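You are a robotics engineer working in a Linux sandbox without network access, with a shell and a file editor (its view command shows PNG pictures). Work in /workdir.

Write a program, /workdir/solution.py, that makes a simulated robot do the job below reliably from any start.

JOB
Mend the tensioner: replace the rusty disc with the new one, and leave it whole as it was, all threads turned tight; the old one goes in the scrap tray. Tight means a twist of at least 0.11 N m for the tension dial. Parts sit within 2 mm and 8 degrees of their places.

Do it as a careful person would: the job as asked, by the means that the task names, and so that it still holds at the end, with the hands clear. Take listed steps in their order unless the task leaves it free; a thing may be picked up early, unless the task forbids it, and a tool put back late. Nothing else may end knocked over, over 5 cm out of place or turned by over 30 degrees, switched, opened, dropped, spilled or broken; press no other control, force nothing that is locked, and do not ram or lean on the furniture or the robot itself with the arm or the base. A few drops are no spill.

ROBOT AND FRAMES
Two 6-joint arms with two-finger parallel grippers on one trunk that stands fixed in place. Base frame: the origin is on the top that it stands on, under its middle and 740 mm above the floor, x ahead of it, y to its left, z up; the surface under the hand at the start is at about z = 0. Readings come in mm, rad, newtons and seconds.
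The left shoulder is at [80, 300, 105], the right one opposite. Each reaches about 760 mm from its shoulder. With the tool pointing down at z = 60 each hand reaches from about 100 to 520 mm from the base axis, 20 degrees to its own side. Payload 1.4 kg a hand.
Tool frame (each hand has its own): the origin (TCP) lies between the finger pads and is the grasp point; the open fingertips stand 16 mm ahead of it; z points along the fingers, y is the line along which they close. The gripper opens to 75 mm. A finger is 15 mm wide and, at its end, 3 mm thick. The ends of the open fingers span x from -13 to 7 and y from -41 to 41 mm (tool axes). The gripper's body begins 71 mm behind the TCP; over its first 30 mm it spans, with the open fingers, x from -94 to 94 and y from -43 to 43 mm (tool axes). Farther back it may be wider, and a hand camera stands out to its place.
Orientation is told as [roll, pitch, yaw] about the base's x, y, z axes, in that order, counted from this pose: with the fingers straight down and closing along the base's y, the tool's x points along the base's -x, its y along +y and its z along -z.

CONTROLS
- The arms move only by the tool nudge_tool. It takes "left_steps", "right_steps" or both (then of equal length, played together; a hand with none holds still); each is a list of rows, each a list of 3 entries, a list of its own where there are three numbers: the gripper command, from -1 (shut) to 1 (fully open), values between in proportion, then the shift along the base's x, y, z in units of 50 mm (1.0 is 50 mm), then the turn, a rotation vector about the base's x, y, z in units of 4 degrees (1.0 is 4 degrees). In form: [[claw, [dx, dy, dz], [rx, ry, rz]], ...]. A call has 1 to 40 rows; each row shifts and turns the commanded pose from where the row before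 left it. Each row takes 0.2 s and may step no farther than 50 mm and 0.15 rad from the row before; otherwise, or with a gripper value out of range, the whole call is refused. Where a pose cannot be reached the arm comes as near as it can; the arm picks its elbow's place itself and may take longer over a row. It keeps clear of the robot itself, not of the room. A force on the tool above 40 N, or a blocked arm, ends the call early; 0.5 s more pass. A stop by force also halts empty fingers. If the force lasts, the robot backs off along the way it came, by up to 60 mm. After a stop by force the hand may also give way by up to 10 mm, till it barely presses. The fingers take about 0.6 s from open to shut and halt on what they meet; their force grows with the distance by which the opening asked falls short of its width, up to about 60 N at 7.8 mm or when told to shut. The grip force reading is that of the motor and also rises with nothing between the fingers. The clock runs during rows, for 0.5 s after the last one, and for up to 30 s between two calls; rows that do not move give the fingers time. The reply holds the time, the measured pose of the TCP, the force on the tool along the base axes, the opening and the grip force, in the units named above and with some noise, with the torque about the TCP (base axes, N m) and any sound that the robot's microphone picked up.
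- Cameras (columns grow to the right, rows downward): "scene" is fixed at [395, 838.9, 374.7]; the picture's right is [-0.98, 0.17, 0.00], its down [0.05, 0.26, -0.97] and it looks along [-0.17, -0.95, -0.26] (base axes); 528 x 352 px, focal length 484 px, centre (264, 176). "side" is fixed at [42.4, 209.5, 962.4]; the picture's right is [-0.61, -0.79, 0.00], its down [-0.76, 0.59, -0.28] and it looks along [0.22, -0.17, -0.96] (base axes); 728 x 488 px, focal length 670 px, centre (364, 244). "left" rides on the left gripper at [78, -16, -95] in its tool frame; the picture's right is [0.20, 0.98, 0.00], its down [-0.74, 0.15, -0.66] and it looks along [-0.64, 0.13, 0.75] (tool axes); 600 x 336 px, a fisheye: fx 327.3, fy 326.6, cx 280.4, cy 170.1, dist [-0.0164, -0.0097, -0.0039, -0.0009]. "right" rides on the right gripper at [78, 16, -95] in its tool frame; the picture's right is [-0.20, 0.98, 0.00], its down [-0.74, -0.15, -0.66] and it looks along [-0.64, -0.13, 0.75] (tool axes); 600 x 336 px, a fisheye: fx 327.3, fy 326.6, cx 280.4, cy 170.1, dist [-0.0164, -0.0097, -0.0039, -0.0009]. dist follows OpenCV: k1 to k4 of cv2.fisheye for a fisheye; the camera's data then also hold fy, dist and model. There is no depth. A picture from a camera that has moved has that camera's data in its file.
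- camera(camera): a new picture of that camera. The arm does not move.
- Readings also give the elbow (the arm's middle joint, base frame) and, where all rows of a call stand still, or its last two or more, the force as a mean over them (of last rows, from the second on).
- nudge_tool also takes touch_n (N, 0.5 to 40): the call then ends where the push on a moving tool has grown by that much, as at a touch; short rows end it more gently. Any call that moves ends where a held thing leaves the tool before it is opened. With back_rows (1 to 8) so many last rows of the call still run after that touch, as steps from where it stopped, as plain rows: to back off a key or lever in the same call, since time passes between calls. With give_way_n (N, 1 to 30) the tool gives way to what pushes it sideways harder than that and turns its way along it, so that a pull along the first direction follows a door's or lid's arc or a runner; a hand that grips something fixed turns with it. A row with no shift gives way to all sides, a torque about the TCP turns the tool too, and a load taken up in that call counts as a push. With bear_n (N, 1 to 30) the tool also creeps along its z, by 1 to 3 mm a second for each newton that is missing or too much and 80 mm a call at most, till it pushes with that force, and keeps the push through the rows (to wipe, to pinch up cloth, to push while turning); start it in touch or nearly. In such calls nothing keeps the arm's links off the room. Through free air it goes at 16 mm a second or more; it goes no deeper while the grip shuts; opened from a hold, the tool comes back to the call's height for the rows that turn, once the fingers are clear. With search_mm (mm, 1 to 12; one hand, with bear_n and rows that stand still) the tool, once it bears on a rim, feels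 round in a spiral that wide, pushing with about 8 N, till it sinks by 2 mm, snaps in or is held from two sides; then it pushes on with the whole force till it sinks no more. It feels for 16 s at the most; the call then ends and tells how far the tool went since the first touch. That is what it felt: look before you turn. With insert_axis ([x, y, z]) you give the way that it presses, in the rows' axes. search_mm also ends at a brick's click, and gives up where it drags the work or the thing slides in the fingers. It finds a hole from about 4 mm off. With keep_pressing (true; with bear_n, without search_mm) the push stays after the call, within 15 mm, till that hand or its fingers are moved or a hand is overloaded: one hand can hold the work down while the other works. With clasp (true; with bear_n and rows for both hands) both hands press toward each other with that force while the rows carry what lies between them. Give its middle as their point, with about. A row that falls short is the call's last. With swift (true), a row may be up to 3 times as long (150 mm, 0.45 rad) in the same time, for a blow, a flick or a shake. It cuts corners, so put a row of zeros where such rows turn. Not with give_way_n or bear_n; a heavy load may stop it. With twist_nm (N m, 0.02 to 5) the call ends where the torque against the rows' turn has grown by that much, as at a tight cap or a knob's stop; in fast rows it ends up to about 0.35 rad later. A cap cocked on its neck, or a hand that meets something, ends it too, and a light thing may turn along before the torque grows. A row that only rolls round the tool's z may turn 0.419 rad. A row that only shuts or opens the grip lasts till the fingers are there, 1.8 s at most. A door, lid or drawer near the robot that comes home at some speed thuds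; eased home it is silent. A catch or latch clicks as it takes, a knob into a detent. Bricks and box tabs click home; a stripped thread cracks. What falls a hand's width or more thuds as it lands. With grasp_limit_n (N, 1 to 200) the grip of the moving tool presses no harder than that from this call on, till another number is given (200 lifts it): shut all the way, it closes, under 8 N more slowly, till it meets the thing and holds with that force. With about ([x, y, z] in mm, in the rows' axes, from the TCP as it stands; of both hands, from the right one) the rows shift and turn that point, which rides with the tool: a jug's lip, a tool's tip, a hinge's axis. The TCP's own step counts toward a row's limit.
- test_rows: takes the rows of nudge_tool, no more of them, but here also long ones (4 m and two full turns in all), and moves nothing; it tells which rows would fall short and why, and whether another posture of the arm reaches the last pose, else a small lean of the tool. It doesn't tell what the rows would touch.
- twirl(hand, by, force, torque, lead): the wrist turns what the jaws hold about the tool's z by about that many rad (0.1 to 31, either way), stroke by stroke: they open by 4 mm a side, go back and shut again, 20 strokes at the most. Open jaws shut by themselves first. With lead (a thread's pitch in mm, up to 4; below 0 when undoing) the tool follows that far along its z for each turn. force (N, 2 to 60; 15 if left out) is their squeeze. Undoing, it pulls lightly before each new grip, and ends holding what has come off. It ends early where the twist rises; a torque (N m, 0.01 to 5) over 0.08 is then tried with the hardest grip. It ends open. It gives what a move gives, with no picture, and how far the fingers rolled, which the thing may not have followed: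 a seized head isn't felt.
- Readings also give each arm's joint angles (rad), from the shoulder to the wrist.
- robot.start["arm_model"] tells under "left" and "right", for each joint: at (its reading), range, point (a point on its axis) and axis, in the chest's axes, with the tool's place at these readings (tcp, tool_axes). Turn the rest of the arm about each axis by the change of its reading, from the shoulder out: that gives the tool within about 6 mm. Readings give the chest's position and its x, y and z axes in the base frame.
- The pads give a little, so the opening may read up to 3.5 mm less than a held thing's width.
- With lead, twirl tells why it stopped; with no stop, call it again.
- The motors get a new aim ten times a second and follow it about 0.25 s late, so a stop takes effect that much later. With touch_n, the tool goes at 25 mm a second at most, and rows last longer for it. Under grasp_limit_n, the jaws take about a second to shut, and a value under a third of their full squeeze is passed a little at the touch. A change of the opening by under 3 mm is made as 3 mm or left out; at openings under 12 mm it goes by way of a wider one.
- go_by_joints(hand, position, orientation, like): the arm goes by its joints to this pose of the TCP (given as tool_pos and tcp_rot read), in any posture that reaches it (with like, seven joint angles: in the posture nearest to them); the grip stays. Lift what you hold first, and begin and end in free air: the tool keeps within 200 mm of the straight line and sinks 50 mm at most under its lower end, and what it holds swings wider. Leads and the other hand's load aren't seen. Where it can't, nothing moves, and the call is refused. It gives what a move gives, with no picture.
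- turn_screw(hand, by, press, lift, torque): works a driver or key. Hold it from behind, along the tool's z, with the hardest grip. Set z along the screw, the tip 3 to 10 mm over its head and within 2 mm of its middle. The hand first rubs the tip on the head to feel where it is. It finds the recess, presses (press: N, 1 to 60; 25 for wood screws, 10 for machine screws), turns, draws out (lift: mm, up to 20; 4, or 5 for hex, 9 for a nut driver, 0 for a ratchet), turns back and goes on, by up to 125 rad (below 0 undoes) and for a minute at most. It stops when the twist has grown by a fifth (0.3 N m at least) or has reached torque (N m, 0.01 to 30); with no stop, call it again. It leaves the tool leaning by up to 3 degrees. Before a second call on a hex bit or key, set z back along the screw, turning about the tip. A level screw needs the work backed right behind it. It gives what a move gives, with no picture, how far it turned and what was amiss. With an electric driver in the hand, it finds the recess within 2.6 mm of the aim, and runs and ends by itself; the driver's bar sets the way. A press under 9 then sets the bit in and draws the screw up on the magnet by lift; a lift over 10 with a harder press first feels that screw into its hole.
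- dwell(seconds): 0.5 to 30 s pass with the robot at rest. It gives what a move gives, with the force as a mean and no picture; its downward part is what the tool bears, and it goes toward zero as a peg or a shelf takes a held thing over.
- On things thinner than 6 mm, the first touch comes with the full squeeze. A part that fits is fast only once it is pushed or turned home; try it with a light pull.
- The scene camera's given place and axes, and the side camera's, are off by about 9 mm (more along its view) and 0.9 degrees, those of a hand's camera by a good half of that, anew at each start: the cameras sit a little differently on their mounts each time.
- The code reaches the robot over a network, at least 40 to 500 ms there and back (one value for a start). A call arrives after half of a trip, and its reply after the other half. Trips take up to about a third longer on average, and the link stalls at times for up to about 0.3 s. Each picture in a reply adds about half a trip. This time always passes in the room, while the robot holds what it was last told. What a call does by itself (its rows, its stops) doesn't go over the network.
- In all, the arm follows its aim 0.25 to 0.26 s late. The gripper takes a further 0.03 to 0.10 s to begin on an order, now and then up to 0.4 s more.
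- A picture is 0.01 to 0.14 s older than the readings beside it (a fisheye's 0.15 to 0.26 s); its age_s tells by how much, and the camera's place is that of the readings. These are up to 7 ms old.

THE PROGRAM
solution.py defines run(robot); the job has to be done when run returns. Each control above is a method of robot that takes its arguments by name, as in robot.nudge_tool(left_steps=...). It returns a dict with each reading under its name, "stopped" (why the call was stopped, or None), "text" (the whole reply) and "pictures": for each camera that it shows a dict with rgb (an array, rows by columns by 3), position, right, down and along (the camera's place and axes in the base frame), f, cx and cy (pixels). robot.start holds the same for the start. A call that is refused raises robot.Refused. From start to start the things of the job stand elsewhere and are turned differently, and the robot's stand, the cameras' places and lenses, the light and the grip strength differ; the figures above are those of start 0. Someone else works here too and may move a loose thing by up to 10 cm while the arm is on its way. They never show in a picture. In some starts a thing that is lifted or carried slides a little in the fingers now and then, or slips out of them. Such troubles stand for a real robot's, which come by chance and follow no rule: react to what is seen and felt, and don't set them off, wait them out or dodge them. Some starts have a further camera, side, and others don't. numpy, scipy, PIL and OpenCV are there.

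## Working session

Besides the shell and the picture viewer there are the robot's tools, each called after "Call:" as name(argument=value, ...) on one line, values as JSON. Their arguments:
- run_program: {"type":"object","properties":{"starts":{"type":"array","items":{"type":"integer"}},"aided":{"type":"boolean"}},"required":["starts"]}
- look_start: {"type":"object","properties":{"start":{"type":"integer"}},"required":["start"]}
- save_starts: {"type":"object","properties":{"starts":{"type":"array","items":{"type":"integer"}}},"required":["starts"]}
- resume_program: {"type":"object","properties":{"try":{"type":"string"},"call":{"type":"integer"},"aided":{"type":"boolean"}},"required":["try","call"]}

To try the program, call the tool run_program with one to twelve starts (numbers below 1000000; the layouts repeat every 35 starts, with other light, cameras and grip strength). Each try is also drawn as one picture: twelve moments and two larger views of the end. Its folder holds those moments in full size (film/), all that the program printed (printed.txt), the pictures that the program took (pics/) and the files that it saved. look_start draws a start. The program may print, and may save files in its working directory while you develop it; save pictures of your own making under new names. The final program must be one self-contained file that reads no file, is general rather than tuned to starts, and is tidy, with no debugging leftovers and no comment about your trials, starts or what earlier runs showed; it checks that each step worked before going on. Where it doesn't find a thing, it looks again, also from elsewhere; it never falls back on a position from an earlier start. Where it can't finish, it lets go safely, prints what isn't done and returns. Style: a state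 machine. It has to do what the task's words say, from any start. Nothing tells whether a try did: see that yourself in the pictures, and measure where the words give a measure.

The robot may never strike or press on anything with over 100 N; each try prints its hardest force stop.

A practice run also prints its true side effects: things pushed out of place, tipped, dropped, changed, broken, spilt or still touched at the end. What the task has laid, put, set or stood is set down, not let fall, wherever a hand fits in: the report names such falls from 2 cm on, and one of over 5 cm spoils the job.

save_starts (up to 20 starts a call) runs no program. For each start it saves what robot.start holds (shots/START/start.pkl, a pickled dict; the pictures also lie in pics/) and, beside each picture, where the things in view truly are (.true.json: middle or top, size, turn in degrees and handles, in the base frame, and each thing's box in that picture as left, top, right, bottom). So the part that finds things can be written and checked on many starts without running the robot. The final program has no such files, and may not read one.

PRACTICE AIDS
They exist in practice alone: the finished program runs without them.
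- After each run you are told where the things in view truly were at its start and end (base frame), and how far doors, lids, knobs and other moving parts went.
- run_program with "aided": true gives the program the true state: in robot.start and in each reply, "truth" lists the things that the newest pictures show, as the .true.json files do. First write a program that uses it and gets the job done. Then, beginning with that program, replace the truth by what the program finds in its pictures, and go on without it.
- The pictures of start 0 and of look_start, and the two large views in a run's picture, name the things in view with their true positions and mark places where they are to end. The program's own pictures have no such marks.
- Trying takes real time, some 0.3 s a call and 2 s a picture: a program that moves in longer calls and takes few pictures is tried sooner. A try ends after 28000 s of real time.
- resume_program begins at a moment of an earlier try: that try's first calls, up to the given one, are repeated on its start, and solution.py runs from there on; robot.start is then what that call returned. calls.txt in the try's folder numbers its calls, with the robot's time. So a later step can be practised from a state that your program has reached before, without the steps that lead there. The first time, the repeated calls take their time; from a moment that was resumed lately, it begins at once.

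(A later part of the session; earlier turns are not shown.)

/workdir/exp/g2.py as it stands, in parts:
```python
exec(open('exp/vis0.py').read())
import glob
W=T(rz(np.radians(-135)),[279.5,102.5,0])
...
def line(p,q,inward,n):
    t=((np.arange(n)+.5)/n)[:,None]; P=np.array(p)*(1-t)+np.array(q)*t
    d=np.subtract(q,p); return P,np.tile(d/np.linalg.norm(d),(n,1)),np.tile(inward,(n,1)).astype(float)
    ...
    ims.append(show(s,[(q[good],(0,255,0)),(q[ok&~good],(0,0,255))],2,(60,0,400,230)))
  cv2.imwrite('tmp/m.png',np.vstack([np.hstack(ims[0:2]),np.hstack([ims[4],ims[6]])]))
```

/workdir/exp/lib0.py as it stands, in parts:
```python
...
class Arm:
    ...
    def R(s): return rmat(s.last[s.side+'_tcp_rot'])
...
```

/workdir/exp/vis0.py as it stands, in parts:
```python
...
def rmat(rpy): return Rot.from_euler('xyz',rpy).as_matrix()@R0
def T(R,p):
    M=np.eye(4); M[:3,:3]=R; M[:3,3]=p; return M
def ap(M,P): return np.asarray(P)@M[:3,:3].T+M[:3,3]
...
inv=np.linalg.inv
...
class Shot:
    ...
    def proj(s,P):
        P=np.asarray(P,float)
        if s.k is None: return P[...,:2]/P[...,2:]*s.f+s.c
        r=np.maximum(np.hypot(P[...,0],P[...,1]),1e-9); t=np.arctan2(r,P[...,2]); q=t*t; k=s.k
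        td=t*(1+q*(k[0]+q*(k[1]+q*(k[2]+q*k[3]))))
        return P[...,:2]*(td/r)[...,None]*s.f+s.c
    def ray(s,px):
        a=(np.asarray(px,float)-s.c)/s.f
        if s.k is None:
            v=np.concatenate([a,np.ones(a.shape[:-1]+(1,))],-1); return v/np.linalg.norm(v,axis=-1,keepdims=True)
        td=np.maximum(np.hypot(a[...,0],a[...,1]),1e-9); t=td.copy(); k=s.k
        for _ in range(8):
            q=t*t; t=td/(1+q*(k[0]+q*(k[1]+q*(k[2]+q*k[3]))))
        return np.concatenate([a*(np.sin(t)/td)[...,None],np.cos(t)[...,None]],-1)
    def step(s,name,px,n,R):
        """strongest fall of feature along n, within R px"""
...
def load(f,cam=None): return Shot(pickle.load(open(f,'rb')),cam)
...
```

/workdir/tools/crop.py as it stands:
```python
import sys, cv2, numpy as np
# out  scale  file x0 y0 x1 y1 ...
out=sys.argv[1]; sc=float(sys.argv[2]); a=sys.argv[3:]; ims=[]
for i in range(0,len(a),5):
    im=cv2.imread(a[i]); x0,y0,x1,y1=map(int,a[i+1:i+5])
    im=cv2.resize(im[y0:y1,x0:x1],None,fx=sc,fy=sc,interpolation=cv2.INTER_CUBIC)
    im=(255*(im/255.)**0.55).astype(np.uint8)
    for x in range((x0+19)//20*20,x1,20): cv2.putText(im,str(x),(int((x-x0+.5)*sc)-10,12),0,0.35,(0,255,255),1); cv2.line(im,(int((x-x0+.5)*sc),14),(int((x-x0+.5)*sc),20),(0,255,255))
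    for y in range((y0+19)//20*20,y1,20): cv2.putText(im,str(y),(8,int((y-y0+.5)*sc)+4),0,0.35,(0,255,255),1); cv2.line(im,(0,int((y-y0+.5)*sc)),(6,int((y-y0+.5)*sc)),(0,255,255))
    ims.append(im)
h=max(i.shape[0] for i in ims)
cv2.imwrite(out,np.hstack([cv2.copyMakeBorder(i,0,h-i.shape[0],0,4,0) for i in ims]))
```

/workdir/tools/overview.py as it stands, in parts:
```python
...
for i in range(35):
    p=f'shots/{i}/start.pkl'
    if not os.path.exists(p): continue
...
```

```bash
cd /workdir; cat > exp/g3.py <<'E'
exec(open('exp/vis0.py').read())
S=[load(f'runs/005_start7/f{k}.pkl') for k in range(6)]
M0=inv(S[0].tool)@S[0].cam; print(M0.round(4).tolist())
def outline(s):
    L=s.F['lum']; m=(L<0.62).astype(np.uint8); m[:,490:]=0; m[:140,:100]=0; m[300:]=0
    n,lab,st,_=cv2.connectedComponentsWithStats(m); ids=sorted([i for i in range(1,n) if st[i,4]>3000],key=lambda i:st[i,0]); out=[]
    for i in ids:
        c=cv2.findContours((lab==i).astype(np.uint8),cv2.RETR_EXTERNAL,cv2.CHAIN_APPROX_NONE)[0][0][:,0].astype(float)
        t=np.roll(c,-3,0)-np.roll(c,3,0); t/=np.linalg.norm(t,axis=1,keepdims=True); nn=np.stack([-t[:,1],t[:,0]],1)
        d,stn=s.step('dark',c,nn,2); k=(c[:,1]<296)&(stn>.1); out.append((c+d[:,None]*nn)[k])
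    return out
O=[outline(s) for s in S]
def inner(o,sg):
    i=np.argmin(o[:,1]); a,b=o[:i+1],o[i:]
    # contour starts at top; split by side
    top=o[i]; line=lambda y:np.interp(y,[top[1],295],[top[0],o[o[:,1]>290,0].mean()])
    k=(o[:,0]-line(o[:,1]))*sg<0
    return o[k],o[~k]
def back(s,M,px,sg):
    r=s.ray(px)@M[:3,:3].T; return M[:3,3]+r*((sg*s.w/2-M[1,3])/r[:,1])[:,None]
tips=[[o[o[:,1]<o[:,1].min()+1.5].mean(0) for o in oo] for oo in O]
for s,t in zip(S,tips): print(s.w,np.array(t).ravel())
def res(x):
    M=T(Rot.from_rotvec([x[1],0,x[2]]).as_matrix(),[0,0,0])@M0; M[:3,3]=M0[:3,3]+[0,x[0],0]
    return np.concatenate([s.proj(ap(inv(M),[x[3],sg*(s.w/2+x[5]),x[4]]))-t[j] for s,t in zip(S,tips) for j,sg in enumerate((-1,1))])
r=least_squares(res,[0,0,0,0,16,1]); x=r.x; print(x,np.degrees(x[1:3]),r.fun)
M=T(Rot.from_rotvec([x[1],0,x[2]]).as_matrix(),[0,0,0])@M0; M[:3,3]=M0[:3,3]+[0,x[0],0]
im=np.full((900,1400,3),255,np.uint8)
cols=[(0,0,255),(0,160,0),(255,0,0),(0,160,200),(200,0,200),(0,0,0)]
for j,sg in enumerate((-1,1)):
    for v in range(-60,41,10): cv2.line(im,(j*700+450+v*7,0),(j*700+450+v*7,900),(220,220,220)); cv2.putText(im,str(v),(j*700+450+v*7,12),0,.4,0)
    for v in range(-90,31,10): cv2.line(im,(0,680+v*7),(1400,680+v*7),(220,220,220)); cv2.putText(im,str(v),(0,680+v*7),0,.4,0)
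    for k in range(6):
        if j==0 and k==3: continue
        P=back(S[k],M,inner(O[k][j],sg)[0],sg)
        for p in P: cv2.circle(im,(int(j*700+450+p[0]*7),int(680+p[2]*7)),1,cols[k],-1)
cv2.imwrite('tmp/m.png',im)
E
python3 exp/g3.py
```

```text
[[0.2012, -0.7394, -0.6425, 78.0408], [0.9796, 0.1515, 0.1324, -15.7458], [-0.0005, -0.656, 0.7548, -94.3104], [0.0, 0.0, 0.0, 1.0]]
74.9 [185.07 105.71 369.04 138.17]
56.0 [207.52 109.3  348.56 134.15]
40.9 [225.97 112.34 332.43 130.83]
31.8 [237.08 113.78 321.46 128.75]
23.1 [247.99 115.38 311.9  126.73]
12.9 [259.98 117.57 299.51 124.51]
[ 0.97  0.   -0.01  8.1  18.    1.74] [ 0.04 -0.29] [-0.03  0.09 -0.06 -0.04  0.11 -0.13  0.28 -0.11 -0.   -0.31 -0.35 -0.08 -0.    0.03  0.25  0.01 -0.27  0.18 -0.26  0.13  0.2   0.1   0.13  0.12]/workdir/exp/g3.py:9: RuntimeWarning: invalid value encountered in divide
  t=np.roll(c,-3,0)-np.roll(c,3,0); t/=np.linalg.norm(t,axis=1,keepdims=True); nn=np.stack([-t[:,1],t[:,0]],1)
```

View /workdir/tmp/m.png

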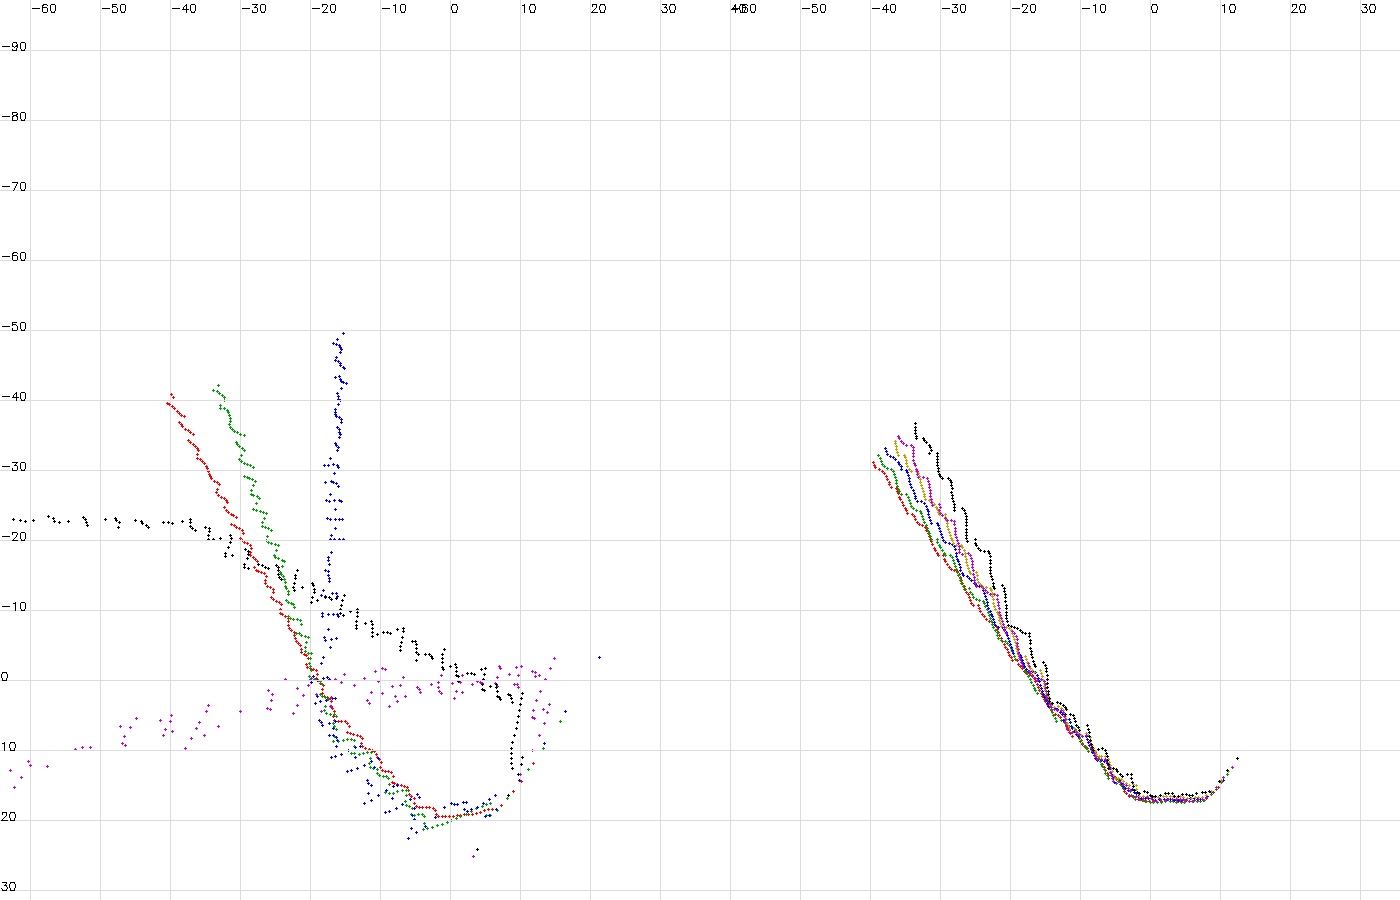

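```bash
cd /workdir; cat > exp/g4.py <<'E'
src=open('exp/g3.py').read().split("im=np.full")[0]; exec(src)
# template: silhouette near both tips of the open hand, given a depth on the finger
s=S[0]; tpl=[]
for j,sg in enumerate((-1,1)):
    o=O[0][j]; o=o[~np.isnan(o).any(1)]; tip=tips[0][j]
    ii,oo=inner(o,sg)
    for name,c in(('in',ii),('out',oo)):
        c=c[np.linalg.norm(c-tip,axis=1)<50]; c=c[np.argsort(c[:,1])]
        ys=tip[1]+np.array([3,8,14,22,30,38.]); px=np.array([[np.polyval(np.polyfit(c[abs(c[:,1]-y)<3,1]-y,c[abs(c[:,1]-y)<3,0],1),0),y] for y in ys])
        r=s.ray(px)@M[:3,:3].T
        if name=='in': P=M[:3,3]+r*((sg*(s.w/2+.2)-M[1,3])/r[:,1])[:,None]
        else: P=M[:3,3]+r*((8.1-M[0,3])/r[:,0])[:,None]
        print(sg,name,(P-[0,sg*s.w/2,0]).round(1).tolist())
# multi-view triangulation of outer edge: check plane x=const
for j,sg in enumerate((-1,1)):
  for xx in(4,8,12,16):
    out=[]
    for k in range(6):
        o=O[k][j]; o=o[~np.isnan(o).any(1)]; c=inner(o,sg)[1]; r=S[k].ray(c)@M[:3,:3].T; P=M[:3,3]+r*((xx-M[0,3])/r[:,0])[:,None]; P=P[np.argsort(P[:,2])]
        out.append([np.mean(sg*P[abs(P[:,2]-z)<1.2,1]-S[k].w/2) for z in(12,4,-4,-14,-30)])
    print(sg,xx,np.mean(out,0),np.array(out[0])-out[5])
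E
python3 exp/g4.py 2>&1 | tail -12; python3 tools/crop.py tmp/m.png 8 runs/005_start7/f0.png 150 95 205 170  runs/005_start7/f0.png 345 125 405 200
```

```text
-1 in [[6.7, -0.2, 18.4], [3.3, -0.2, 20.0], [-0.0, -0.2, 20.4], [-3.5, -0.2, 19.4], [-6.3, -0.2, 17.4], [-8.9, -0.2, 15.0]]
-1 out [[8.1, -3.1, 15.3], [8.1, -3.9, 11.2], [8.1, -4.6, 6.7], [8.1, -5.7, 1.0], [8.1, -6.6, -4.3], [8.1, -7.6, -9.3]]
1 in [[6.3, 0.2, 17.6], [3.5, 0.2, 17.8], [0.0, 0.2, 17.8], [-3.6, 0.2, 16.5], [-6.1, 0.2, 13.8], [-8.2, 0.2, 10.9]]
1 out [[8.1, 3.7, 16.4], [8.1, 4.4, 13.0], [8.1, 5.0, 9.1], [8.1, 5.9, 4.1], [8.1, 6.7, -0.7], [8.1, 7.5, -5.2]]
-1 4 [ 5.37  6.78  8.28 12.24 18.88] [1.75 1.74 1.71 1.7  1.55]
-1 8 [ 3.82  5.21  6.59  9.53 16.16] [-0.09 -0.09 -0.13  0.01 -0.19]
-1 12 [ 1.81  3.65  5.03  6.95 13.43] [-1.76 -1.75 -1.82 -1.82 -1.77]
-1 16 [  nan  1.95  3.47  5.22 10.68] [  nan -3.63 -3.68 -3.67 -3.54]
1 4 [ 7.73  9.1  10.68 14.66 21.23] [2.15 2.11 2.15 2.05 2.13]
1 8 [ 4.41  5.81  7.18 10.19 16.82] [0.33 0.23 0.29 0.32 0.32]
1 12 [ 0.67  2.49  3.9   5.81 12.33] [-1.3  -1.52 -1.48 -1.42 -1.43]
1 16 [  nan -0.83  0.64  2.36  7.9 ] [  nan -3.25 -3.31 -3.33 -3.2 ]
```

View /workdir/tmp/m.png

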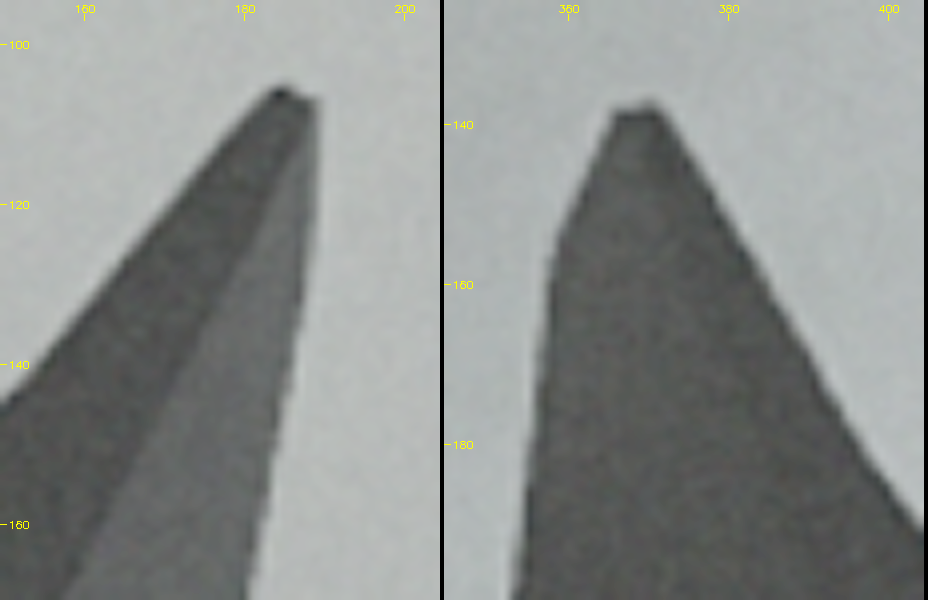

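```bash
cd /workdir; cat > exp/g5.py <<'E'
exec(open('exp/vis0.py').read())
import warnings; warnings.simplefilter('ignore')
def seg(p,q,inw,n):
    t=((np.arange(n)+.5)/n)[:,None]; P=np.array(p)*(1-t)+np.array(q)*t; d=np.subtract(q,p)
    return P,np.tile(d/np.linalg.norm(d),(n,1)),np.tile(inw,(n,1)).astype(float)
X0,Z0=8.1,17.5
def fm(g,w,eye):
    o0,o1,i0,f0,f1,fy,zt=g; E=[]
    for sg in(-1,1):
        y=lambda v:sg*(w/2+v)
        E.append(seg([X0,y(o0),Z0-2],[X0,y(o1),Z0-22],[0,-sg,0],12))
        E.append(seg([X0,y(.9),Z0],[X0,y(2.1),Z0],[0,0,-1],3))
        if sg*eye[1]<w/2-10:
            E.append(seg([X0-2,y(i0),Z0+zt],[X0-9,y(i0),Z0+zt],[0,sg,0],5))
            E.append(seg([X0+f0,y(i0),Z0-2],[X0+f1,y(i0+fy),Z0-14],[0,sg,0],10))
        else: E.append(None)
    return [np.concatenate([e[k] for e in E if e]) for k in range(3)]
def meas(s,M,g,R):
    Mi=inv(M); P,Tn,In=fm(g,s.w,s.M0[:3,3]); px=s.proj(ap(Mi,P)); t=s.proj(ap(Mi,P+.1*Tn))-px; t/=np.linalg.norm(t,axis=1,keepdims=True)
    n=np.stack([-t[:,1],t[:,0]],1); n*=-np.sign(((s.proj(ap(Mi,P+.1*In))-px)*n).sum(1))[:,None]
    d,st=s.step('dark',px,n,R); return st>.08,px+d[:,None]*n,n
def mount(M0,x): return T(Rot.from_rotvec(x[3:]).as_matrix()@M0[:3,:3],M0[:3,3]+x[:3])
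def rs(s,M,g,m): ok,q,n=m; return ((s.proj(ap(inv(M),fm(g,s.w,s.M0[:3,3])[0]))-q)*n).sum(1)[ok]
S=[load(f'runs/005_start7/f{k}.pkl') for k in range(6)]
M0=inv(S[0].tool)@S[0].cam
for s in S: s.M0=M0
g=np.array([3.5,7,0,-13,-22,.3,0]); x=np.array([0,1.2,0,0,0,-.005])
for it in range(4):
    ms=[meas(s,mount(M0,x),g,3) for s in S]
    r=least_squares(lambda v:np.r_[np.concatenate([rs(s,mount(M0,v[:6]),v[6:13],m) for s,m in zip(S,ms)]),v[3:6]/.005],np.r_[x,g],loss='cauchy',f_scale=.4,x_scale=[1]*3+[.01]*3+[1]*7); x,g=r.x[:6],r.x[6:13]
print(x[:3],np.degrees(x[3:]),g,np.median(abs(r.fun)))
def coarse(s):
    L=s.F['lum']; best=[]
    P,Tn,In=fm(g,s.w,s.M0[:3,3]); G=np.stack(np.meshgrid(*[np.arange(-12,12.1,1.)]*3),-1).reshape(-1,3); Ri=s.M0[:3,:3]
    a=s.proj((P[::2]+.7*In[::2]-s.M0[:3,3]-G[:,None])@Ri); b=s.proj((P[::2]-.7*In[::2]-s.M0[:3,3]-G[:,None])@Ri)
    v=lambda p:ndimage.map_coordinates(L,[p[...,1],p[...,0]],order=1)
    return G[np.argmax(np.clip(v(b)-v(a),-1,.25).sum(1))]
out=[]
for i in range(35):
  for c in('left','right'):
    s=load(f'shots/{i}/start.pkl',c); s.M0=inv(s.tool)@s.cam; x=np.r_[coarse(s),0,0,0]
    for R in(4,3,2):
        m=meas(s,mount(s.M0,x),g,R); r=least_squares(lambda v:np.r_[rs(s,mount(s.M0,v),g,m),v[3:]/.005*.15],x,loss='cauchy',f_scale=.4,x_scale=[1]*3+[.01]*3); x=r.x
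    out.append(np.r_[x[:3],np.degrees(x[3:]),np.median(abs(r.fun)),m[0].sum()])
out=np.array(out)
for k in(0,1): print(np.mean(out[k::2],0),np.std(out[k::2],0),np.abs(out[k::2]).max(0),out[k::2,-1].min())
print(out[14])
E
time python3 exp/g5.py
```

```text
[-0.03  1.22 -0.63] [ 0.12 -0.   -0.04] [  3.25   6.73   0.05 -12.68 -23.95   0.07  -0.06] 0.11429733756404613
[ 2.34 -0.46  1.29 -0.13  0.2  -0.05  0.07 58.94] [4.58 3.25 5.29 0.36 0.2  0.28 0.02 2.53] [13.76  6.9  12.61  1.03  0.76  0.66  0.12 60.  ] 48.0
[ 2.55  0.47  2.14  0.16  0.15 -0.03  0.08 58.31] [5.54 3.27 5.83 0.32 0.22 0.28 0.01 5.72] [20.67  6.71 17.88  0.85  0.64  0.63  0.11 60.  ] 30.0
[-0.4   0.45 -0.52  0.04  0.1  -0.24  0.06 60.  ]
real	0m9.118s
user	0m8.660s
sys	0m0.615s
```

```bash
cd /workdir; cat >> exp/g2.py <<'E'
  pickle.dump([(s.d,W@C) for s,C in zip(S,Cs)],open('tmp/poses.pkl','wb'))
E
python3 exp/g2.py >/dev/null; cat > exp/g6.py <<'E'
exec(open('exp/vis0.py').read())
D=pickle.load(open('tmp/poses.pkl','rb')); am=pickle.load(open('shots/7/start.pkl','rb'))['arm_model']['left']
def chain(q):
    M=np.eye(4); out=[]
    for a,p,q0,qi in zip(am['axis'],am['point'],am['at'],q):
        a=np.array(a); p=np.array(p)+[0,0,105]
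        if not a.any(): continue
        out.append((M[:3,:3]@a,ap(M,p))); R=Rot.from_rotvec(a/np.linalg.norm(a)*(qi-q0)).as_matrix(); M=M@T(R,p-R@p)
    return out,M@T(np.array(am['tool_axes']).T,np.array(am['tcp'])+[0,0,105])
M0=np.array([[0.2012, -0.7394, -0.6425, 78.0408], [0.9796, 0.1515, 0.1324, -15.7458], [-0.0005, -0.656, 0.7548, -94.3104], [0.0, 0.0, 0.0, 1.0]])
M=T(Rot.from_rotvec(np.radians([.12,0,-.04])).as_matrix()@M0[:3,:3],M0[:3,3]+[-2.1,1.2,-2.1])
A=[];B=[]
for d,C in D:
    tool=T(rmat(d['left_tcp_rot']),d['left_tool_pos']); ax,F=chain(d['left_joint angles']); tr=C@inv(M)
    J=np.array([np.r_[np.cross(a,tool[:3,3]-p),a] for a,p in ax]).T
    e=np.r_[tr[:3,3]-tool[:3,3],Rot.from_matrix(tr[:3,:3]@tool[:3,:3].T).as_rotvec()]
    print(F[:3,3]-tool[:3,3],np.degrees(np.linalg.solve(J,e)),np.array(d['left_joint angles'])[[0,1,3,4,5,6]])
    A.append(J);B.append(e)
w=np.r_[1,1,1,300,300,300]; q=np.linalg.lstsq(np.vstack([a*w[:,None] for a in A]),np.concatenate([b*w for b in B]),rcond=None)[0]; print(np.degrees(q))
r=np.array([b-a@q for a,b in zip(A,B)]); r[:,3:]=np.degrees(r[:,3:]); print(r.std(0),abs(r).max(0))
E
python3 exp/g6.py
```

```text
[ 0.25 -0.15  0.19] [-0.17  2.31 -2.57  2.94  2.28 -1.32] [ 0.61  0.22  1.5   1.42  1.57 -0.17]
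[-0.18  0.09 -0.1 ] [-0.29  2.33 -2.61  3.1   2.37 -1.44] [ 0.7   0.27  1.45  1.43  1.57 -0.09]
[ 0.17 -0.4  -0.23] [-0.4   2.18 -2.07  2.73  2.39 -1.52] [ 0.7   0.14  1.59  1.41  1.57 -0.08]
[ 0.11  0.12 -0.59] [-0.65  2.18 -1.86  2.63  2.32 -1.65] [ 0.79  0.11  1.63  1.4   1.57 -0.61]
[-0.22 -0.13 -0.02] [ 0.21  2.28 -2.44  2.83  2.46 -1.11] [0.53 0.16 1.57 1.41 1.57 0.35]
[-0.33  0.11  0.19] [-0.58  2.05 -1.21  2.24  2.16 -1.78] [ 0.67 -0.18  1.89  1.18  1.54 -0.11]
[ 0.31 -0.26  0.4 ] [-0.9   2.06 -1.03  2.04  2.02 -2.22] [ 0.71 -0.24  2.12  1.01  1.55 -0.07]
[-0.17  0.3  -0.02] [ 0.05  2.33 -1.97  2.81  2.77 -0.93] [ 0.58 -0.07  2.15  1.    1.52 -0.64]
[0.22 0.24 0.51] [-0.32  2.19 -1.66  2.37  2.3  -1.21] [ 0.57 -0.1   1.83  1.34  1.52 -0.64]
[ 0.07 -0.18 -0.35] [-0.22  2.33 -2.64  3.02  2.33 -1.3 ] [ 0.65  0.26  1.45  1.43  1.57 -0.14]
[0.06 0.24 0.02] [-0.51  2.24 -2.19  2.89  2.32 -1.41] [ 0.75  0.18  1.59  1.37  1.57 -0.99]
[-0.17 -0.12  0.43] [-0.1   2.29 -2.48  3.04  2.36 -1.46] [ 0.71  0.23  1.52  1.38  1.57 -0.52]
[ 0.02  0.36 -0.05] [-0.04  2.34 -2.64  3.07  2.39 -1.41] [ 0.65  0.26  1.49  1.39  1.57 -0.14]
[-0.19 -0.02  0.13] [ 0.09  2.44 -2.78  3.17  2.42 -1.32] [0.6  0.26 1.49 1.39 1.57 0.24]
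[-0.05 -0.34  0.19] [ 0.14  2.37 -2.57  2.88  2.49 -1.32] [0.54 0.22 1.54 1.38 1.57 0.71]
[ 0.21  0.26 -0.1 ] [-0.25  2.37 -2.66  3.13  2.38 -1.36] [ 0.65  0.26  1.49  1.39  1.57 -0.13]
[ 0.1   0.6  -0.38] [ 0.01  2.29 -2.66  3.08  2.39 -1.35] [ 0.64  0.28  1.47  1.4   1.57 -0.15]
[-0.27 -0.16 -0.19] [-0.25  2.3  -2.53  3.01  2.34 -1.36] [ 0.65  0.27  1.49  1.4   1.57 -0.14]
[0.06 0.12 0.17] [ 0.03  2.29 -2.55  2.98  2.37 -1.35] [ 0.64  0.26  1.49  1.39  1.57 -0.14]
[ 0.13  0.27 -0.14] [-0.26  2.38 -2.69  3.12  2.32 -1.36] [ 0.65  0.27  1.49  1.39  1.57 -0.14]
[0.34 0.2  0.07] [-0.13  2.33 -2.66  3.05  2.36 -1.36] [ 0.65  0.27  1.46  1.41  1.57 -0.14]
[ 0.17  0.44 -0.16] [-0.15  2.34 -2.61  3.09  2.4  -1.33] [ 0.65  0.27  1.49  1.39  1.57 -0.14]
[-0.18  2.18 -2.18  2.81  2.38 -1.37]
[0.49 1.31 1.67 0.12 0.11 0.17] [1.2  3.08 4.72 0.52 0.26 0.29]
```

```bash
cd /workdir; mkdir -p src; cat > src/a_base.py <<'E'
"""Mend the needle tensioner: strip the post that carries the rusty disc, scrap that disc,
put the new one in its place, build the stack up again and turn the dial tight.

Lengths are in mm and angles in rad. The arm's readings are some millimetres and degrees off,
so every fine step is steered by the hand camera, which fits edge models of the tensioner,
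of the fingers and of the parts to its pictures.
"""
from collections import namedtuple

import cv2
import numpy as np
from numpy.linalg import inv, norm
from scipy import ndimage
from scipy.spatial.transform import Rotation

# ---------------------------------------------------------------- geometry

DOWN = np.diag([-1.0, 1.0, -1.0])
UP = np.array([0.0, 0.0, 1.0])


def frame(rot, pos):
    out = np.eye(4)
    out[:3, :3], out[:3, 3] = rot, pos
    return out


def carry(pose, points):
    return np.asarray(points, float) @ pose[:3, :3].T + pose[:3, 3]


def turn(rotvec):
    return cv2.Rodrigues(np.array(rotvec, float))[0]


def rotvec_of(rot):
    return Rotation.from_matrix(rot).as_rotvec()


def upright(pos, yaw=0.0):
    return frame(turn([0, 0, yaw]), pos)


def tool_down(pos, yaw, lean=0.0):
    """A tool pose with the fingers down; lean swings their tips away from the camera."""
    return frame(turn([0, 0, yaw]) @ turn([0, -lean, 0]) @ DOWN, pos)


def shifted(pose, by):
    """The pose moved by by[:3] and turned about its own origin by by[3:], both in the outer axes."""
    by = np.r_[by, np.zeros(6 - len(by))]
    return frame(turn(by[3:]) @ pose[:3, :3], pose[:3, 3] + by[:3])


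def gap(to, start):
    """The six numbers that shifted() needs to get from start to to."""
    return np.r_[to[:3, 3] - start[:3, 3], rotvec_of(to[:3, :3] @ start[:3, :3].T)]


def heading(angle):
    return np.array([np.cos(angle), np.sin(angle), 0.0])


def wrapped(angle, period=2 * np.pi):
    return (angle + period / 2) % period - period / 2


def at_height(point, z):
    return np.array([point[0], point[1], z], float)


# ---------------------------------------------------------------- pictures

class Picture:
    """A white-balanced picture with its lens model and colour features."""

    def __init__(self, data):
        self.focal = np.array([data["f"], data.get("fy", data["f"])], float)
        self.centre = np.array([data["cx"], data["cy"]], float) - 0.5
        self.dist = data.get("dist") if data.get("model") == "fisheye" else None
        left, _, right = np.linalg.svd(np.array([data["right"], data["down"], data["along"]], float).T)
        self.given = frame(left @ right, data["position"])
        self.pose = self.given
        raw = np.asarray(data["rgb"], np.float32)[..., :3]
        self.shape = raw.shape[:2]
        pixels = raw[::3, ::3].reshape(-1, 3)
        light = pixels.sum(1)
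        pixels = pixels[light >= np.median(light)]
        self.rgb = cv2.GaussianBlur(raw / np.maximum(np.median(pixels, 0), 1), (0, 0), 0.7)
        r, g, b = cv2.split(self.rgb)
        light = (r + g + b) / 3
        self.features = {"blue": b - r, "wood": r - b, "yellow": (r + g) / 2 - b, "green": g - (r + b) / 2,
                         "red": r - (g + b) / 2, "light": light, "dark": -light}

    def project(self, points):
        """Pixels of points given in the camera's axes."""
        points = np.asarray(points, float)
        if self.dist is None:
            return points[..., :2] / np.maximum(points[..., 2:], 1e-3) * self.focal + self.centre
        radius = np.maximum(np.hypot(points[..., 0], points[..., 1]), 1e-9)
        angle = np.minimum(np.arctan2(radius, points[..., 2]), 1.35)
        return points[..., :2] * (angle * self._bend(angle) / radius)[..., None] * self.focal + self.centre

    def _bend(self, angle):
        square, k = angle * angle, self.dist
        return 1 + square * (k[0] + square * (k[1] + square * (k[2] + square * k[3])))

    def rays(self, pixels):
        """Unit rays, in the camera's axes, through pixels."""
        flat = (np.asarray(pixels, float) - self.centre) / self.focal
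        radius = np.maximum(norm(flat, axis=-1), 1e-9)
        angle = np.arctan(radius)
        if self.dist is not None:
            angle = radius
            for _ in range(8):
                angle = radius / self._bend(np.minimum(angle, 1.35))
        return np.concatenate([flat * (np.sin(angle) / radius)[..., None], np.cos(angle)[..., None]], -1)

    def pixels_of(self, points):
        return self.project(carry(inv(self.pose), points))

    def on_level(self, pixels, z):
        """Where the rays through pixels meet the level plane at height z."""
        rays = self.rays(pixels) @ self.pose[:3, :3].T
        return self.pose[:3, 3] + rays * ((z - self.pose[2, 3]) / np.minimum(rays[..., 2], -1e-3))[..., None]

    def inside(self, pixels, margin=0):
        return ((pixels >= margin) & (pixels <= np.array(self.shape[::-1]) - 1 - margin)).all(-1)

    def sample(self, image, pixels, outside=0.0):
        return ndimage.map_coordinates(image, [pixels[..., 1], pixels[..., 0]], order=1, cval=outside,
                                       output=np.float32)

    def cover(self, bodies, margin):
        """A mask of what convex bodies, given as points in the camera's axes, hide."""
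        mask = np.zeros(self.shape, np.uint8)
        for body in bodies:
            cv2.fillConvexPoly(mask, cv2.convexHull(self.project(body).round().astype(np.int32)), 1)
        return cv2.dilate(mask, cv2.getStructuringElement(cv2.MORPH_ELLIPSE, (2 * margin + 1,) * 2))

    def slopes(self, feature, pixels, normals, reach):
        """How steeply a feature falls along each normal, in half pixels from -reach to reach."""
        steps = np.arange(-reach - 1, reach + 1.01, 0.5)
        points = pixels[:, None] + steps[None, :, None] * normals[:, None]
        sideways = (normals[:, ::-1] * [-1, 1])[:, None]
        images = cv2.split(self.rgb) if feature == "any" else [self.features[feature]]
        values = np.array([sum(self.sample(image, points + side * sideways) for side in (-1, 0, 1)) / 3
                           for image in images])
        falls = values[..., :-4] - values[..., 4:]
        return np.sqrt((falls ** 2).mean(0)) if feature == "any" else falls[0]

    def steps(self, feature, pixels, normals, reach):
        """Offset and strength of the steepest fall of a feature along each normal."""
        falls = self.slopes(feature, pixels, normals, reach + 0.5)
        before, peak, after = falls[:, :-2], falls[:, 1:-1], falls[:, 2:]
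        offsets = np.linspace(-reach, reach, peak.shape[1])
        peaks = np.where((peak >= before) & (peak >= after), peak, 0)
        pick = np.arange(len(pixels)), np.argmax(peaks * (1 - 0.4 * (offsets / reach) ** 2), 1)
        bend = np.minimum(before[pick] - 2 * peak[pick] + after[pick], -1e-9)
        return offsets[pick[1]] + 0.25 * np.clip((before[pick] - after[pick]) / bend, -1, 1), peaks[pick]


# ---------------------------------------------------------------- edge models and their fit

# Points on an edge, its direction there, the side on which the feature is high, and the layer:
# an edge is hidden where a mask is greater than its layer.
Edge = namedtuple("Edge", "feature points along inward layer")
Fit = namedtuple("Fit", "x pose hits share spread")


def line(feature, start, end, inward, count, layer=0):
    start, end = np.array(start, float), np.array(end, float)
    points = start + (np.arange(count)[:, None] + 0.5) / count * (end - start)
    return Edge(feature, points, np.tile((end - start) / norm(end - start), (count, 1)),
                np.tile(np.array(inward, float), (count, 1)), layer)


def arc(feature, centre, radius, count, span=(0, 2 * np.pi), outside=False, layer=0):
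    angles = span[0] + (span[1] - span[0]) * (np.arange(count) + 0.5) / count
    out = np.stack([np.cos(angles), np.sin(angles), 0 * angles], 1)
    return Edge(feature, np.array(centre, float) + radius * out, np.cross(UP, out), out if outside else -out, layer)


def drum_outline(feature, axis, radius, foot, top, eye, count=14, layer=0):
    """The outline of an upright cylinder as seen from eye, which is above it."""
    towards = eye[:2] - axis[:2]
    middle = np.arctan2(towards[1], towards[0])
    half = np.arccos(min(0.99, radius / max(norm(towards), 1e-6)))
    edges = [arc(feature, at_height(axis, foot), radius, count, (middle - 0.9 * half, middle + 0.9 * half),
                 layer=layer),
             arc(feature, at_height(axis, top), radius, count,
                 (middle + 1.1 * half, middle + 2 * np.pi - 1.1 * half), layer=layer)]
    if top - foot > 5:
        for side in (heading(middle + half), heading(middle - half)):
            edges.append(line(feature, at_height(axis, foot + 1) + radius * side,
                              at_height(axis, top - 1) + radius * side, -side, 4, layer))
    return edges


def drum(axis, radius, foot, top):
    return np.concatenate([arc("", at_height(axis, z), radius, 16).points for z in (foot, top)])


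def lay_edges(picture, edges, pose, mask):
    """Points, pixels, outward normals and features of the edge points that can be seen."""
    points, along, inward = (np.concatenate([getattr(edge, name) for edge in edges])
                             for name in ("points", "along", "inward"))
    features, layers = (np.concatenate([[getattr(edge, name)] * len(edge.points) for edge in edges])
                        for name in ("feature", "layer"))
    pixels = picture.project(carry(pose, points))
    tangents = picture.project(carry(pose, points + 0.1 * along)) - pixels
    normals = tangents[:, ::-1] * [-1, 1] / np.maximum(norm(tangents, axis=1), 1e-9)[:, None]
    normals *= -np.sign(((picture.project(carry(pose, points + 0.1 * inward)) - pixels) * normals).sum(1))[:, None]
    seen = picture.inside(pixels, 4)
    if mask is not None:
        seen &= picture.sample(mask, pixels) <= layers
    return points[seen], pixels[seen], normals[seen], features[seen]


def fit_edges(picture, model, place, sigma, reaches, mask=None, start=None, contrast=0.05):
    """Find the x for which the edges model(eye), put into the camera's axes by place(x), lie on the picture's.

    x is drawn towards zero with the spreads sigma; mask(pose) tells what is hidden.
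    """
    sigma = np.array(sigma, float)
    x = np.zeros(len(sigma)) if start is None else np.array(start, float)
    hits, share, spread = 0, 0.0, sigma
    for reach in reaches:
        pose = place(x)
        points, pixels, normals, features = lay_edges(picture, model(inv(pose)[:3, 3]), pose,
                                                      mask(pose) if mask else None)
        offsets, strength = np.zeros((2, len(points)))
        for feature in set(features):
            same = features == feature
            offsets[same], strength[same] = picture.steps(feature, pixels[same], normals[same], reach)
        found = strength > contrast
        if found.sum() < 6:
            return Fit(x, pose, 0, 0.0, sigma)
        points, normals = points[found], normals[found]
        targets = (pixels[found] * normals).sum(1) + offsets[found]
        trust = np.minimum(strength[found] / (3 * contrast), 1)

        def misses(values):
            return (picture.project(carry(place(values), points)) * normals).sum(1) - targets

        miss = misses(x)
        slope = np.array([(misses(x + step) - miss) * 1e3 for step in np.diag(sigma * 1e-3)]).T
        move = np.zeros(len(x))
        for scale in np.geomspace(reach / 2, max(reach / 6, 0.4), 6):
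            weight = trust / (1 + ((miss + slope @ move) / scale) ** 2) / max(reach / 4, 0.7) ** 2
            information = slope.T @ (slope * weight[:, None]) + np.eye(len(x))
            move = -np.linalg.solve(information, slope.T @ (weight * miss) + x / sigma)
        x = x + move * sigma
        hits = int((abs(misses(x)) < 0.8).sum())
        share, spread = hits / len(found), np.sqrt(np.diag(inv(information))) * sigma
    return Fit(x, place(x), hits, share, spread)


def best_shift(picture, edges, pose, shifts, mask=None, cap=0.25, width=1.2):
    """Which of the shifts (in the camera's axes) lays the edges on the clearest steps, and its mean contrast."""
    points, _, normals, features = lay_edges(picture, edges, pose, mask)
    score = np.zeros(len(shifts))
    for feature in set(features):
        same = features == feature
        pixels = picture.project(carry(pose, points[same])[None] + shifts[:, None])
        images = cv2.split(picture.rgb) if feature == "any" else [picture.features[feature]]
        falls = np.array([picture.sample(image, pixels - width * normals[same])
                          - picture.sample(image, pixels + width * normals[same]) for image in images])
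        falls = np.sqrt((falls ** 2).mean(0)) if feature == "any" else falls[0]
        score += (np.clip(falls, -cap, cap) * picture.inside(pixels, 2 + width)).sum(1)
    best = np.argmax(score)
    return shifts[best], score[best] / max(len(points), 1)


def grid(*axes):
    """All points of a grid; each axis is given as (reach, pitch)."""
    ticks = [np.arange(-int(reach / pitch), int(reach / pitch) + 1) * pitch for reach, pitch in axes]
    return np.stack(np.meshgrid(*ticks), -1).reshape(-1, len(axes)).astype(float)


E
cat > src/b_models.py <<'E'
# ---------------------------------------------------------------- the fingers and the tensioner

FINGER_TIP = 16.0    # ahead of the TCP
FINGER_FRONT = 6.0   # the fingers' flat side, towards the camera


def finger_edges(width):
    edges = []
    for side in (-1, 1):
        def spot(back, out, up):
            return [FINGER_FRONT - back, side * (width / 2 + out), FINGER_TIP - up]

        edges += [line("dark", spot(0, 3.25, 2), spot(0, 6.73, 22), [0, -side, 0], 12),
                  line("dark", spot(0, 0.9, 0), spot(0, 2.1, 0), [0, 0, -1], 3),
                  line("dark", spot(2, 0.05, 0.05), spot(9, 0.05, 0.05), [0, side, 0], 5),
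                  line("dark", spot(12.7, 0.05, 2), spot(23.95, 0.1, 14), [0, side, 0], 10)]
    return edges


def finger_bodies(width):
    """Convex pieces that hold the two fingers, in the tool's axes."""
    cuts = [(16, -5, 3.2), (-8, -25, 7.5), (-30, -45, 17), (-56, -60, 32), (-75, -60, 32)]
    bodies = []
    for side in (-1, 1):
        rings = [[[x, side * (width / 2 + y), z] for x, y in ((FINGER_FRONT, 0), (FINGER_FRONT, thick), (back, 0))]
                 for z, back, thick in cuts]
        bodies += [np.array(lower + upper) for lower, upper in zip(rings, rings[1:])]
    return bodies


def fit_mount(picture, width, given):
    """The camera's true pose in the tool's axes, from the open fingertips."""
    edges = finger_edges(width)
    coarse, _ = best_shift(picture, edges, inv(given), grid((11, 1), (11, 1), (24, 2)), width=2.0)
    fit = fit_edges(picture, lambda eye: edges, lambda x: inv(shifted(given, x)), [20] * 3 + [0.012] * 3,
                    (4, 3, 2, 2), start=np.r_[-given[:3, :3] @ coarse, 0, 0, 0])
    return fit._replace(pose=inv(fit.pose))


# The tensioner's axes: origin on the table between the posts, x towards the green post, y away from the label.
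POSTS = {"yellow": np.array([-42.0, 0, 0]), "green": np.array([42.0, 0, 0])}
BASE_HALF = (85.15, 39.75)
BASE_TOP = 16.0
DIAL_TOP = 114.1


def base_edges(eye):
    """Where the blue base meets the table and the steel plate."""
    (long, wide), low, high = BASE_HALF, 0.55, BASE_TOP
    edges = []
    for side in (-1, 1):
        z = low if side * eye[1] > wide else high
        edges.append(line("blue", [3 - long, side * wide, z], [long - 3, side * wide, z], [0, -side, 0], 40))
        y = side * (28.87 if side * eye[1] > 28 else 28.0)
        edges.append(line("blue", [-72, y, 24.45], [72, y, 24.45], [0, side, 0], 30))
        edges.append(line("blue", [side * 75.2, -25, 24.45], [side * 75.2, 25, 24.45], [side, 0, 0], 12))
        z = low if side * eye[0] > 107.25 else 3.6
        edges.append(line("blue", [side * 107.25, -9.5, z], [side * 107.25, 9.5, z], [-side, 0, 0], 6))
        for flank in (-1, 1):
            z = low if side * eye[0] > long else high
            clear = 24 if z == high and flank * eye[1] > 0 else 15
            edges.append(line("blue", [side * long, flank * clear, z], [side * long, flank * 37, z], [-side, 0, 0], 6))
            z = low if flank * eye[1] > 11.7 else 3.6
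            edges.append(line("blue", [side * 95, flank * 11.7, z], [side * 105, flank * 11.7, z], [0, -flank, 0], 4))
    return edges


def dial_edges(colour, axis, top, eye, layer=0):
    return drum_outline(colour, axis, 16.0, top - 15.6, top - 0.8, eye, layer=layer) + [
        arc(colour, at_height(axis, top), 11.0, 20, outside=True, layer=layer)]


def stack_bodies(axis, top=DIAL_TOP):
    """Convex pieces that hold a post with what is stacked on it up to top."""
    shapes = [(10, 24, 46), (16, 50, 61), (12, 61, 98), (16, 98, DIAL_TOP)]
    return [drum(axis, 3.5, 46, 112)] + [drum(axis, radius, foot, min(head, top))
                                         for radius, foot, head in shapes if foot < top]


def fit_tensioner(picture, guess, tops, in_front, sigma, reaches, pivot=(0, 0, 60)):
    """The tensioner's pose in the camera's axes.

    tops tells how high each post is stacked; in_front masks the fingers and what they hold.
    """
    about = upright(pivot)

    def model(eye):
        edges = base_edges(eye)
        for colour, top in tops.items():
            if top == DIAL_TOP:
                edges += dial_edges(colour, POSTS[colour], top, eye, layer=1)
        return edges

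    def mask(pose):
        bodies = [carry(pose, body) for colour, top in tops.items() for body in stack_bodies(POSTS[colour], top)]
        return np.maximum(picture.cover(bodies, 3), 2 * in_front)

    return fit_edges(picture, model, lambda x: guess @ shifted(about, x) @ inv(about), sigma, reaches, mask)


E
cat > exp/arm1.py <<'E'
import pickle, builtins
np.set_printoptions(precision=2, suppress=True, linewidth=170)
_f=None
def print(*a,**k):
    global _f
    _f=_f or open('log.txt','w',buffering=1); builtins.print(*a,file=_f,**k)
class Arm:
    def __init__(s,robot,side):
        s.r=robot; s.side=side; s.last=robot.start; s.grip=1.0; s.err=np.zeros(6); s.q1=0; s.n=0; s.held=[]
        s.tops={'yellow':DIAL_TOP,'green':DIAL_TOP}
    def g(s,k): return s.last[s.side+'_'+k]
    @property
    def read(s): return frame(Rotation.from_euler('xyz',s.g('tcp_rot')).as_matrix()@DOWN,s.g('tool_pos'))
    @property
    def pose(s): return shifted(s.read,s.err)
    def call(s,rows,tag='',**kw):
        s.last=s.r.nudge_tool(**{s.side+'_steps':rows},**kw); s.show(tag)
    def show(s,tag):
        P=s.pose
        print(f"{tag} t{s.last['time']}",'p',P[:3,3],'tilt',np.degrees(P[:2,2]),'F',s.g('wrist_force'),'T',s.g('wrist_torque'),'w',s.g('grip_width'),s.g('grip_force'),s.last['stopped'] or '',*[f'{k}:{v}' for k,v in s.last.items() if 'reach' in k or 'sound' in k or 'heard' in k])
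    def rows(s,d,step=25,tail=0):
        d=np.r_[d,np.zeros(6-len(d))]; n=int(max(1,np.ceil(norm(d[:3])/step),np.ceil(norm(d[3:])/.12)))
        return [[s.grip,list(d[:3]/n/50),list(np.degrees(d[3:])/n/4)]]*n+[[s.grip,[0,0,0],[0,0,0]]]*tail
    def by(s,d,step=25,tail=0,tag='by',**kw): s.call(s.rows(d,step,tail),tag,**kw)
    def go(s,P,step=25,tail=0,tag='go',**kw): s.by(gap(P,s.pose),step,tail,tag,**kw)
    def jaw(s,w,n=3,**kw):
        s.grip=float(np.clip(w/37.5-1,-1,1)); s.by([0,0,0],tail=n,tag='jaw',**kw)
    def pic(s,name=None,cam=None):
        r=s.r.camera(camera=cam or s.side); d=dict(s.last); d['pictures']=r['pictures']; d['truth']=r.get('truth'); d['est']=s.pose; d['mount']=getattr(s,'mount',None)
        s.n+=1; pickle.dump(d,open(f'{s.n:03d}{name or ""}.pkl','wb')); p=Picture(r['pictures'][cam or s.side])
        if hasattr(s,'mount'): p.pose=s.pose@s.mount
        s.truth=r.get('truth')
        return p
    def locate(s,name=None,wide=False):
        p=s.pic(name); front=p.cover([carry(inv(s.mount),b) for b in finger_bodies(s.g('grip_width'))+s.held],4)
        f=fit_tensioner(p,inv(p.pose)@s.W,s.tops,front,[10]*3+[.06]*3 if wide else [2]*3+[.01]*3,(25,20,15,10,6,4,3,2) if wide else (6,4,2,2))
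        e=gap(s.W@inv(f.pose)@inv(s.mount),s.read); print('  loc',f.hits,round(f.share,2),f.spread[:3],np.degrees(f.spread[3:]),'err',e[:3],np.degrees(e[3:]))
        if f.hits>25: s.err=e
        return p
    def servo(s,P,tol=.4,n=6,name=None):
        for i in range(n):
            s.go(P,step=10,tail=1); s.locate(name); d=gap(P,s.pose); print('  off',d[:3],np.degrees(d[3:]))
            if norm(d[:2])<tol and abs(d[2])<2*tol: break
    def tr(s,*names):
        s.pic('t','scene')
        for t in s.truth or []:
            if t['name'] in names and norm(np.array(t.get('centre',[0,0,0]))[:2]-[250,73])>3: print('   truth',t['name'],t['centre'],t['yaw'],t['tilt'])
def setup7(robot):
    L=Arm(robot,'left'); L.W=upright([279.5,102.5,0],np.radians(-135))
    L.mount=shifted(np.array([[0.2012, -0.7394, -0.6425, 78.0408], [0.9796, 0.1515, 0.1324, -15.7458], [-0.0005, -0.656, 0.7548, -94.3104], [0.0, 0.0, 0.0, 1.0]]),[-2.1,1.0,-2.1,.002,0,-.002])
    u,_,v=np.linalg.svd(L.mount[:3,:3]); L.mount[:3,:3]=u@v
    L.err=np.r_[5,7,3,np.radians([3.4,.9,-1.2])]
    L.post=carry(L.W,POSTS['yellow']); L.yaw=np.radians(-45)
    return L
E
cat > exp/e3.py <<'E'
def run(robot):
    L=setup7(robot); P=lambda z:tool_down(at_height(L.post,z),L.yaw)
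    p=Picture(robot.start['pictures']['left']); f=fit_mount(p,74.9,inv(L.read)@p.given); print(f.hits,gap(f.pose,L.mount))
    L.by([-20,0,30]); L.go(P(145)); L.locate(wide=True); L.servo(P(140)); L.jaw(50); L.servo(P(116))
    L.jaw(0,grasp_limit_n=20); L.pic('grip')
    for k in range(4):
        L.last=robot.twirl(hand='left',by=-12,force=20,lead=-1.0); print(L.last['text']); L.show('twirl'); L.pic('tw'); L.tr('tension dial','spring collar')
        if L.g('grip_width')<34: break
    L.grip=-1
    L.by([0,0,10],step=3); L.pic('up'); L.tr('tension dial')
    L.by([0,0,12],step=3); L.pic('up')
    L.by([-20,20,0]); L.pic('away'); L.by([20,20,-20]); L.pic('away')
E
cat src/a_base.py src/b_models.py exp/arm1.py exp/e3.py > solution.py; cat > tools/last.sh <<'E'
ls -d /workdir/runs/*|tail -1
E
```

```text
(no output)
```

Call:
run_program(starts=[7], aided=true)

```text
start 7: the program ran to its end; ended at 226 s after 42 calls; force stops 0; side effects: none; picture: runs/006_start7/film.png
truly, at the start (base frame, mm): felt washer middle [309.0, 132.0, 44.0], turned -135.0 degrees; new disc middle [427.0, 123.0, 13.0], turned -170.0 degrees; disc middle [309.0, 132.0, 61.0], turned -135.0 degrees; release collar middle [309.0, 132.0, 70.0], turned -135.0 degrees; tension spring middle [309.0, 132.0, 82.0], turned -135.0 degrees; spring collar middle [309.0, 132.0, 94.0], turned -135.0 degrees; felt washer middle [250.0, 73.0, 44.0], turned -135.0 degrees; disc middle [250.0, 73.0, 51.0], turned -135.0 degrees; disc middle [250.0, 73.0, 61.0], turned -135.0 degrees; release collar middle [250.0, 73.0, 70.0], turned -135.0 degrees; tension spring middle [250.0, 73.0, 82.0], turned -135.0 degrees; spring collar middle [250.0, 73.0, 94.0], turned -135.0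 degrees; tension dial middle [309.0, 132.0, 106.0], turned -135.0 degrees; tension dial middle [250.0, 73.0, 106.0], turned -135.0 degrees; rusty disc middle [309.0, 132.0, 51.0], turned -135.0 degrees; scrap tray top [138.0, -81.0, 4.0], turned -135.0 degrees
truly, at the end (base frame, mm): felt washer middle [309.0, 132.0, 44.0], turned -135.0 degrees; new disc middle [427.0, 123.0, 13.0], turned -170.0 degrees; disc middle [309.0, 132.0, 61.0], turned -135.0 degrees; release collar middle [309.0, 132.0, 70.0], turned -135.0 degrees; tension spring middle [309.0, 132.0, 82.0], turned -135.0 degrees; spring collar middle [309.0, 132.0, 94.0], turned -134.0 degrees; felt washer middle [250.0, 73.0, 44.0], turned -135.0 degrees; disc middle [250.0, 73.0, 51.0], turned -135.0 degrees; disc middle [250.0, 73.0, 61.0], turned -135.0 degrees; release collar middle [250.0, 73.0, 70.0], turned -135.0 degrees; tension spring middle [250.0, 73.0, 82.0], turned -135.0 degrees; spring collar middle [250.0, 73.0, 94.0], turned -135.0 degrees; tension dial middle [309.0, 132.0, 110.0], turned 140.0 degrees; tension dial middle [250.0, 73.0, 106.0], turned -135.0 degrees; rusty disc middle [309.0, 132.0, 51.0], turned -135.0 degrees; scrap tray top [138.0, -81.0, 4.0], turned -135.0 degrees
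```

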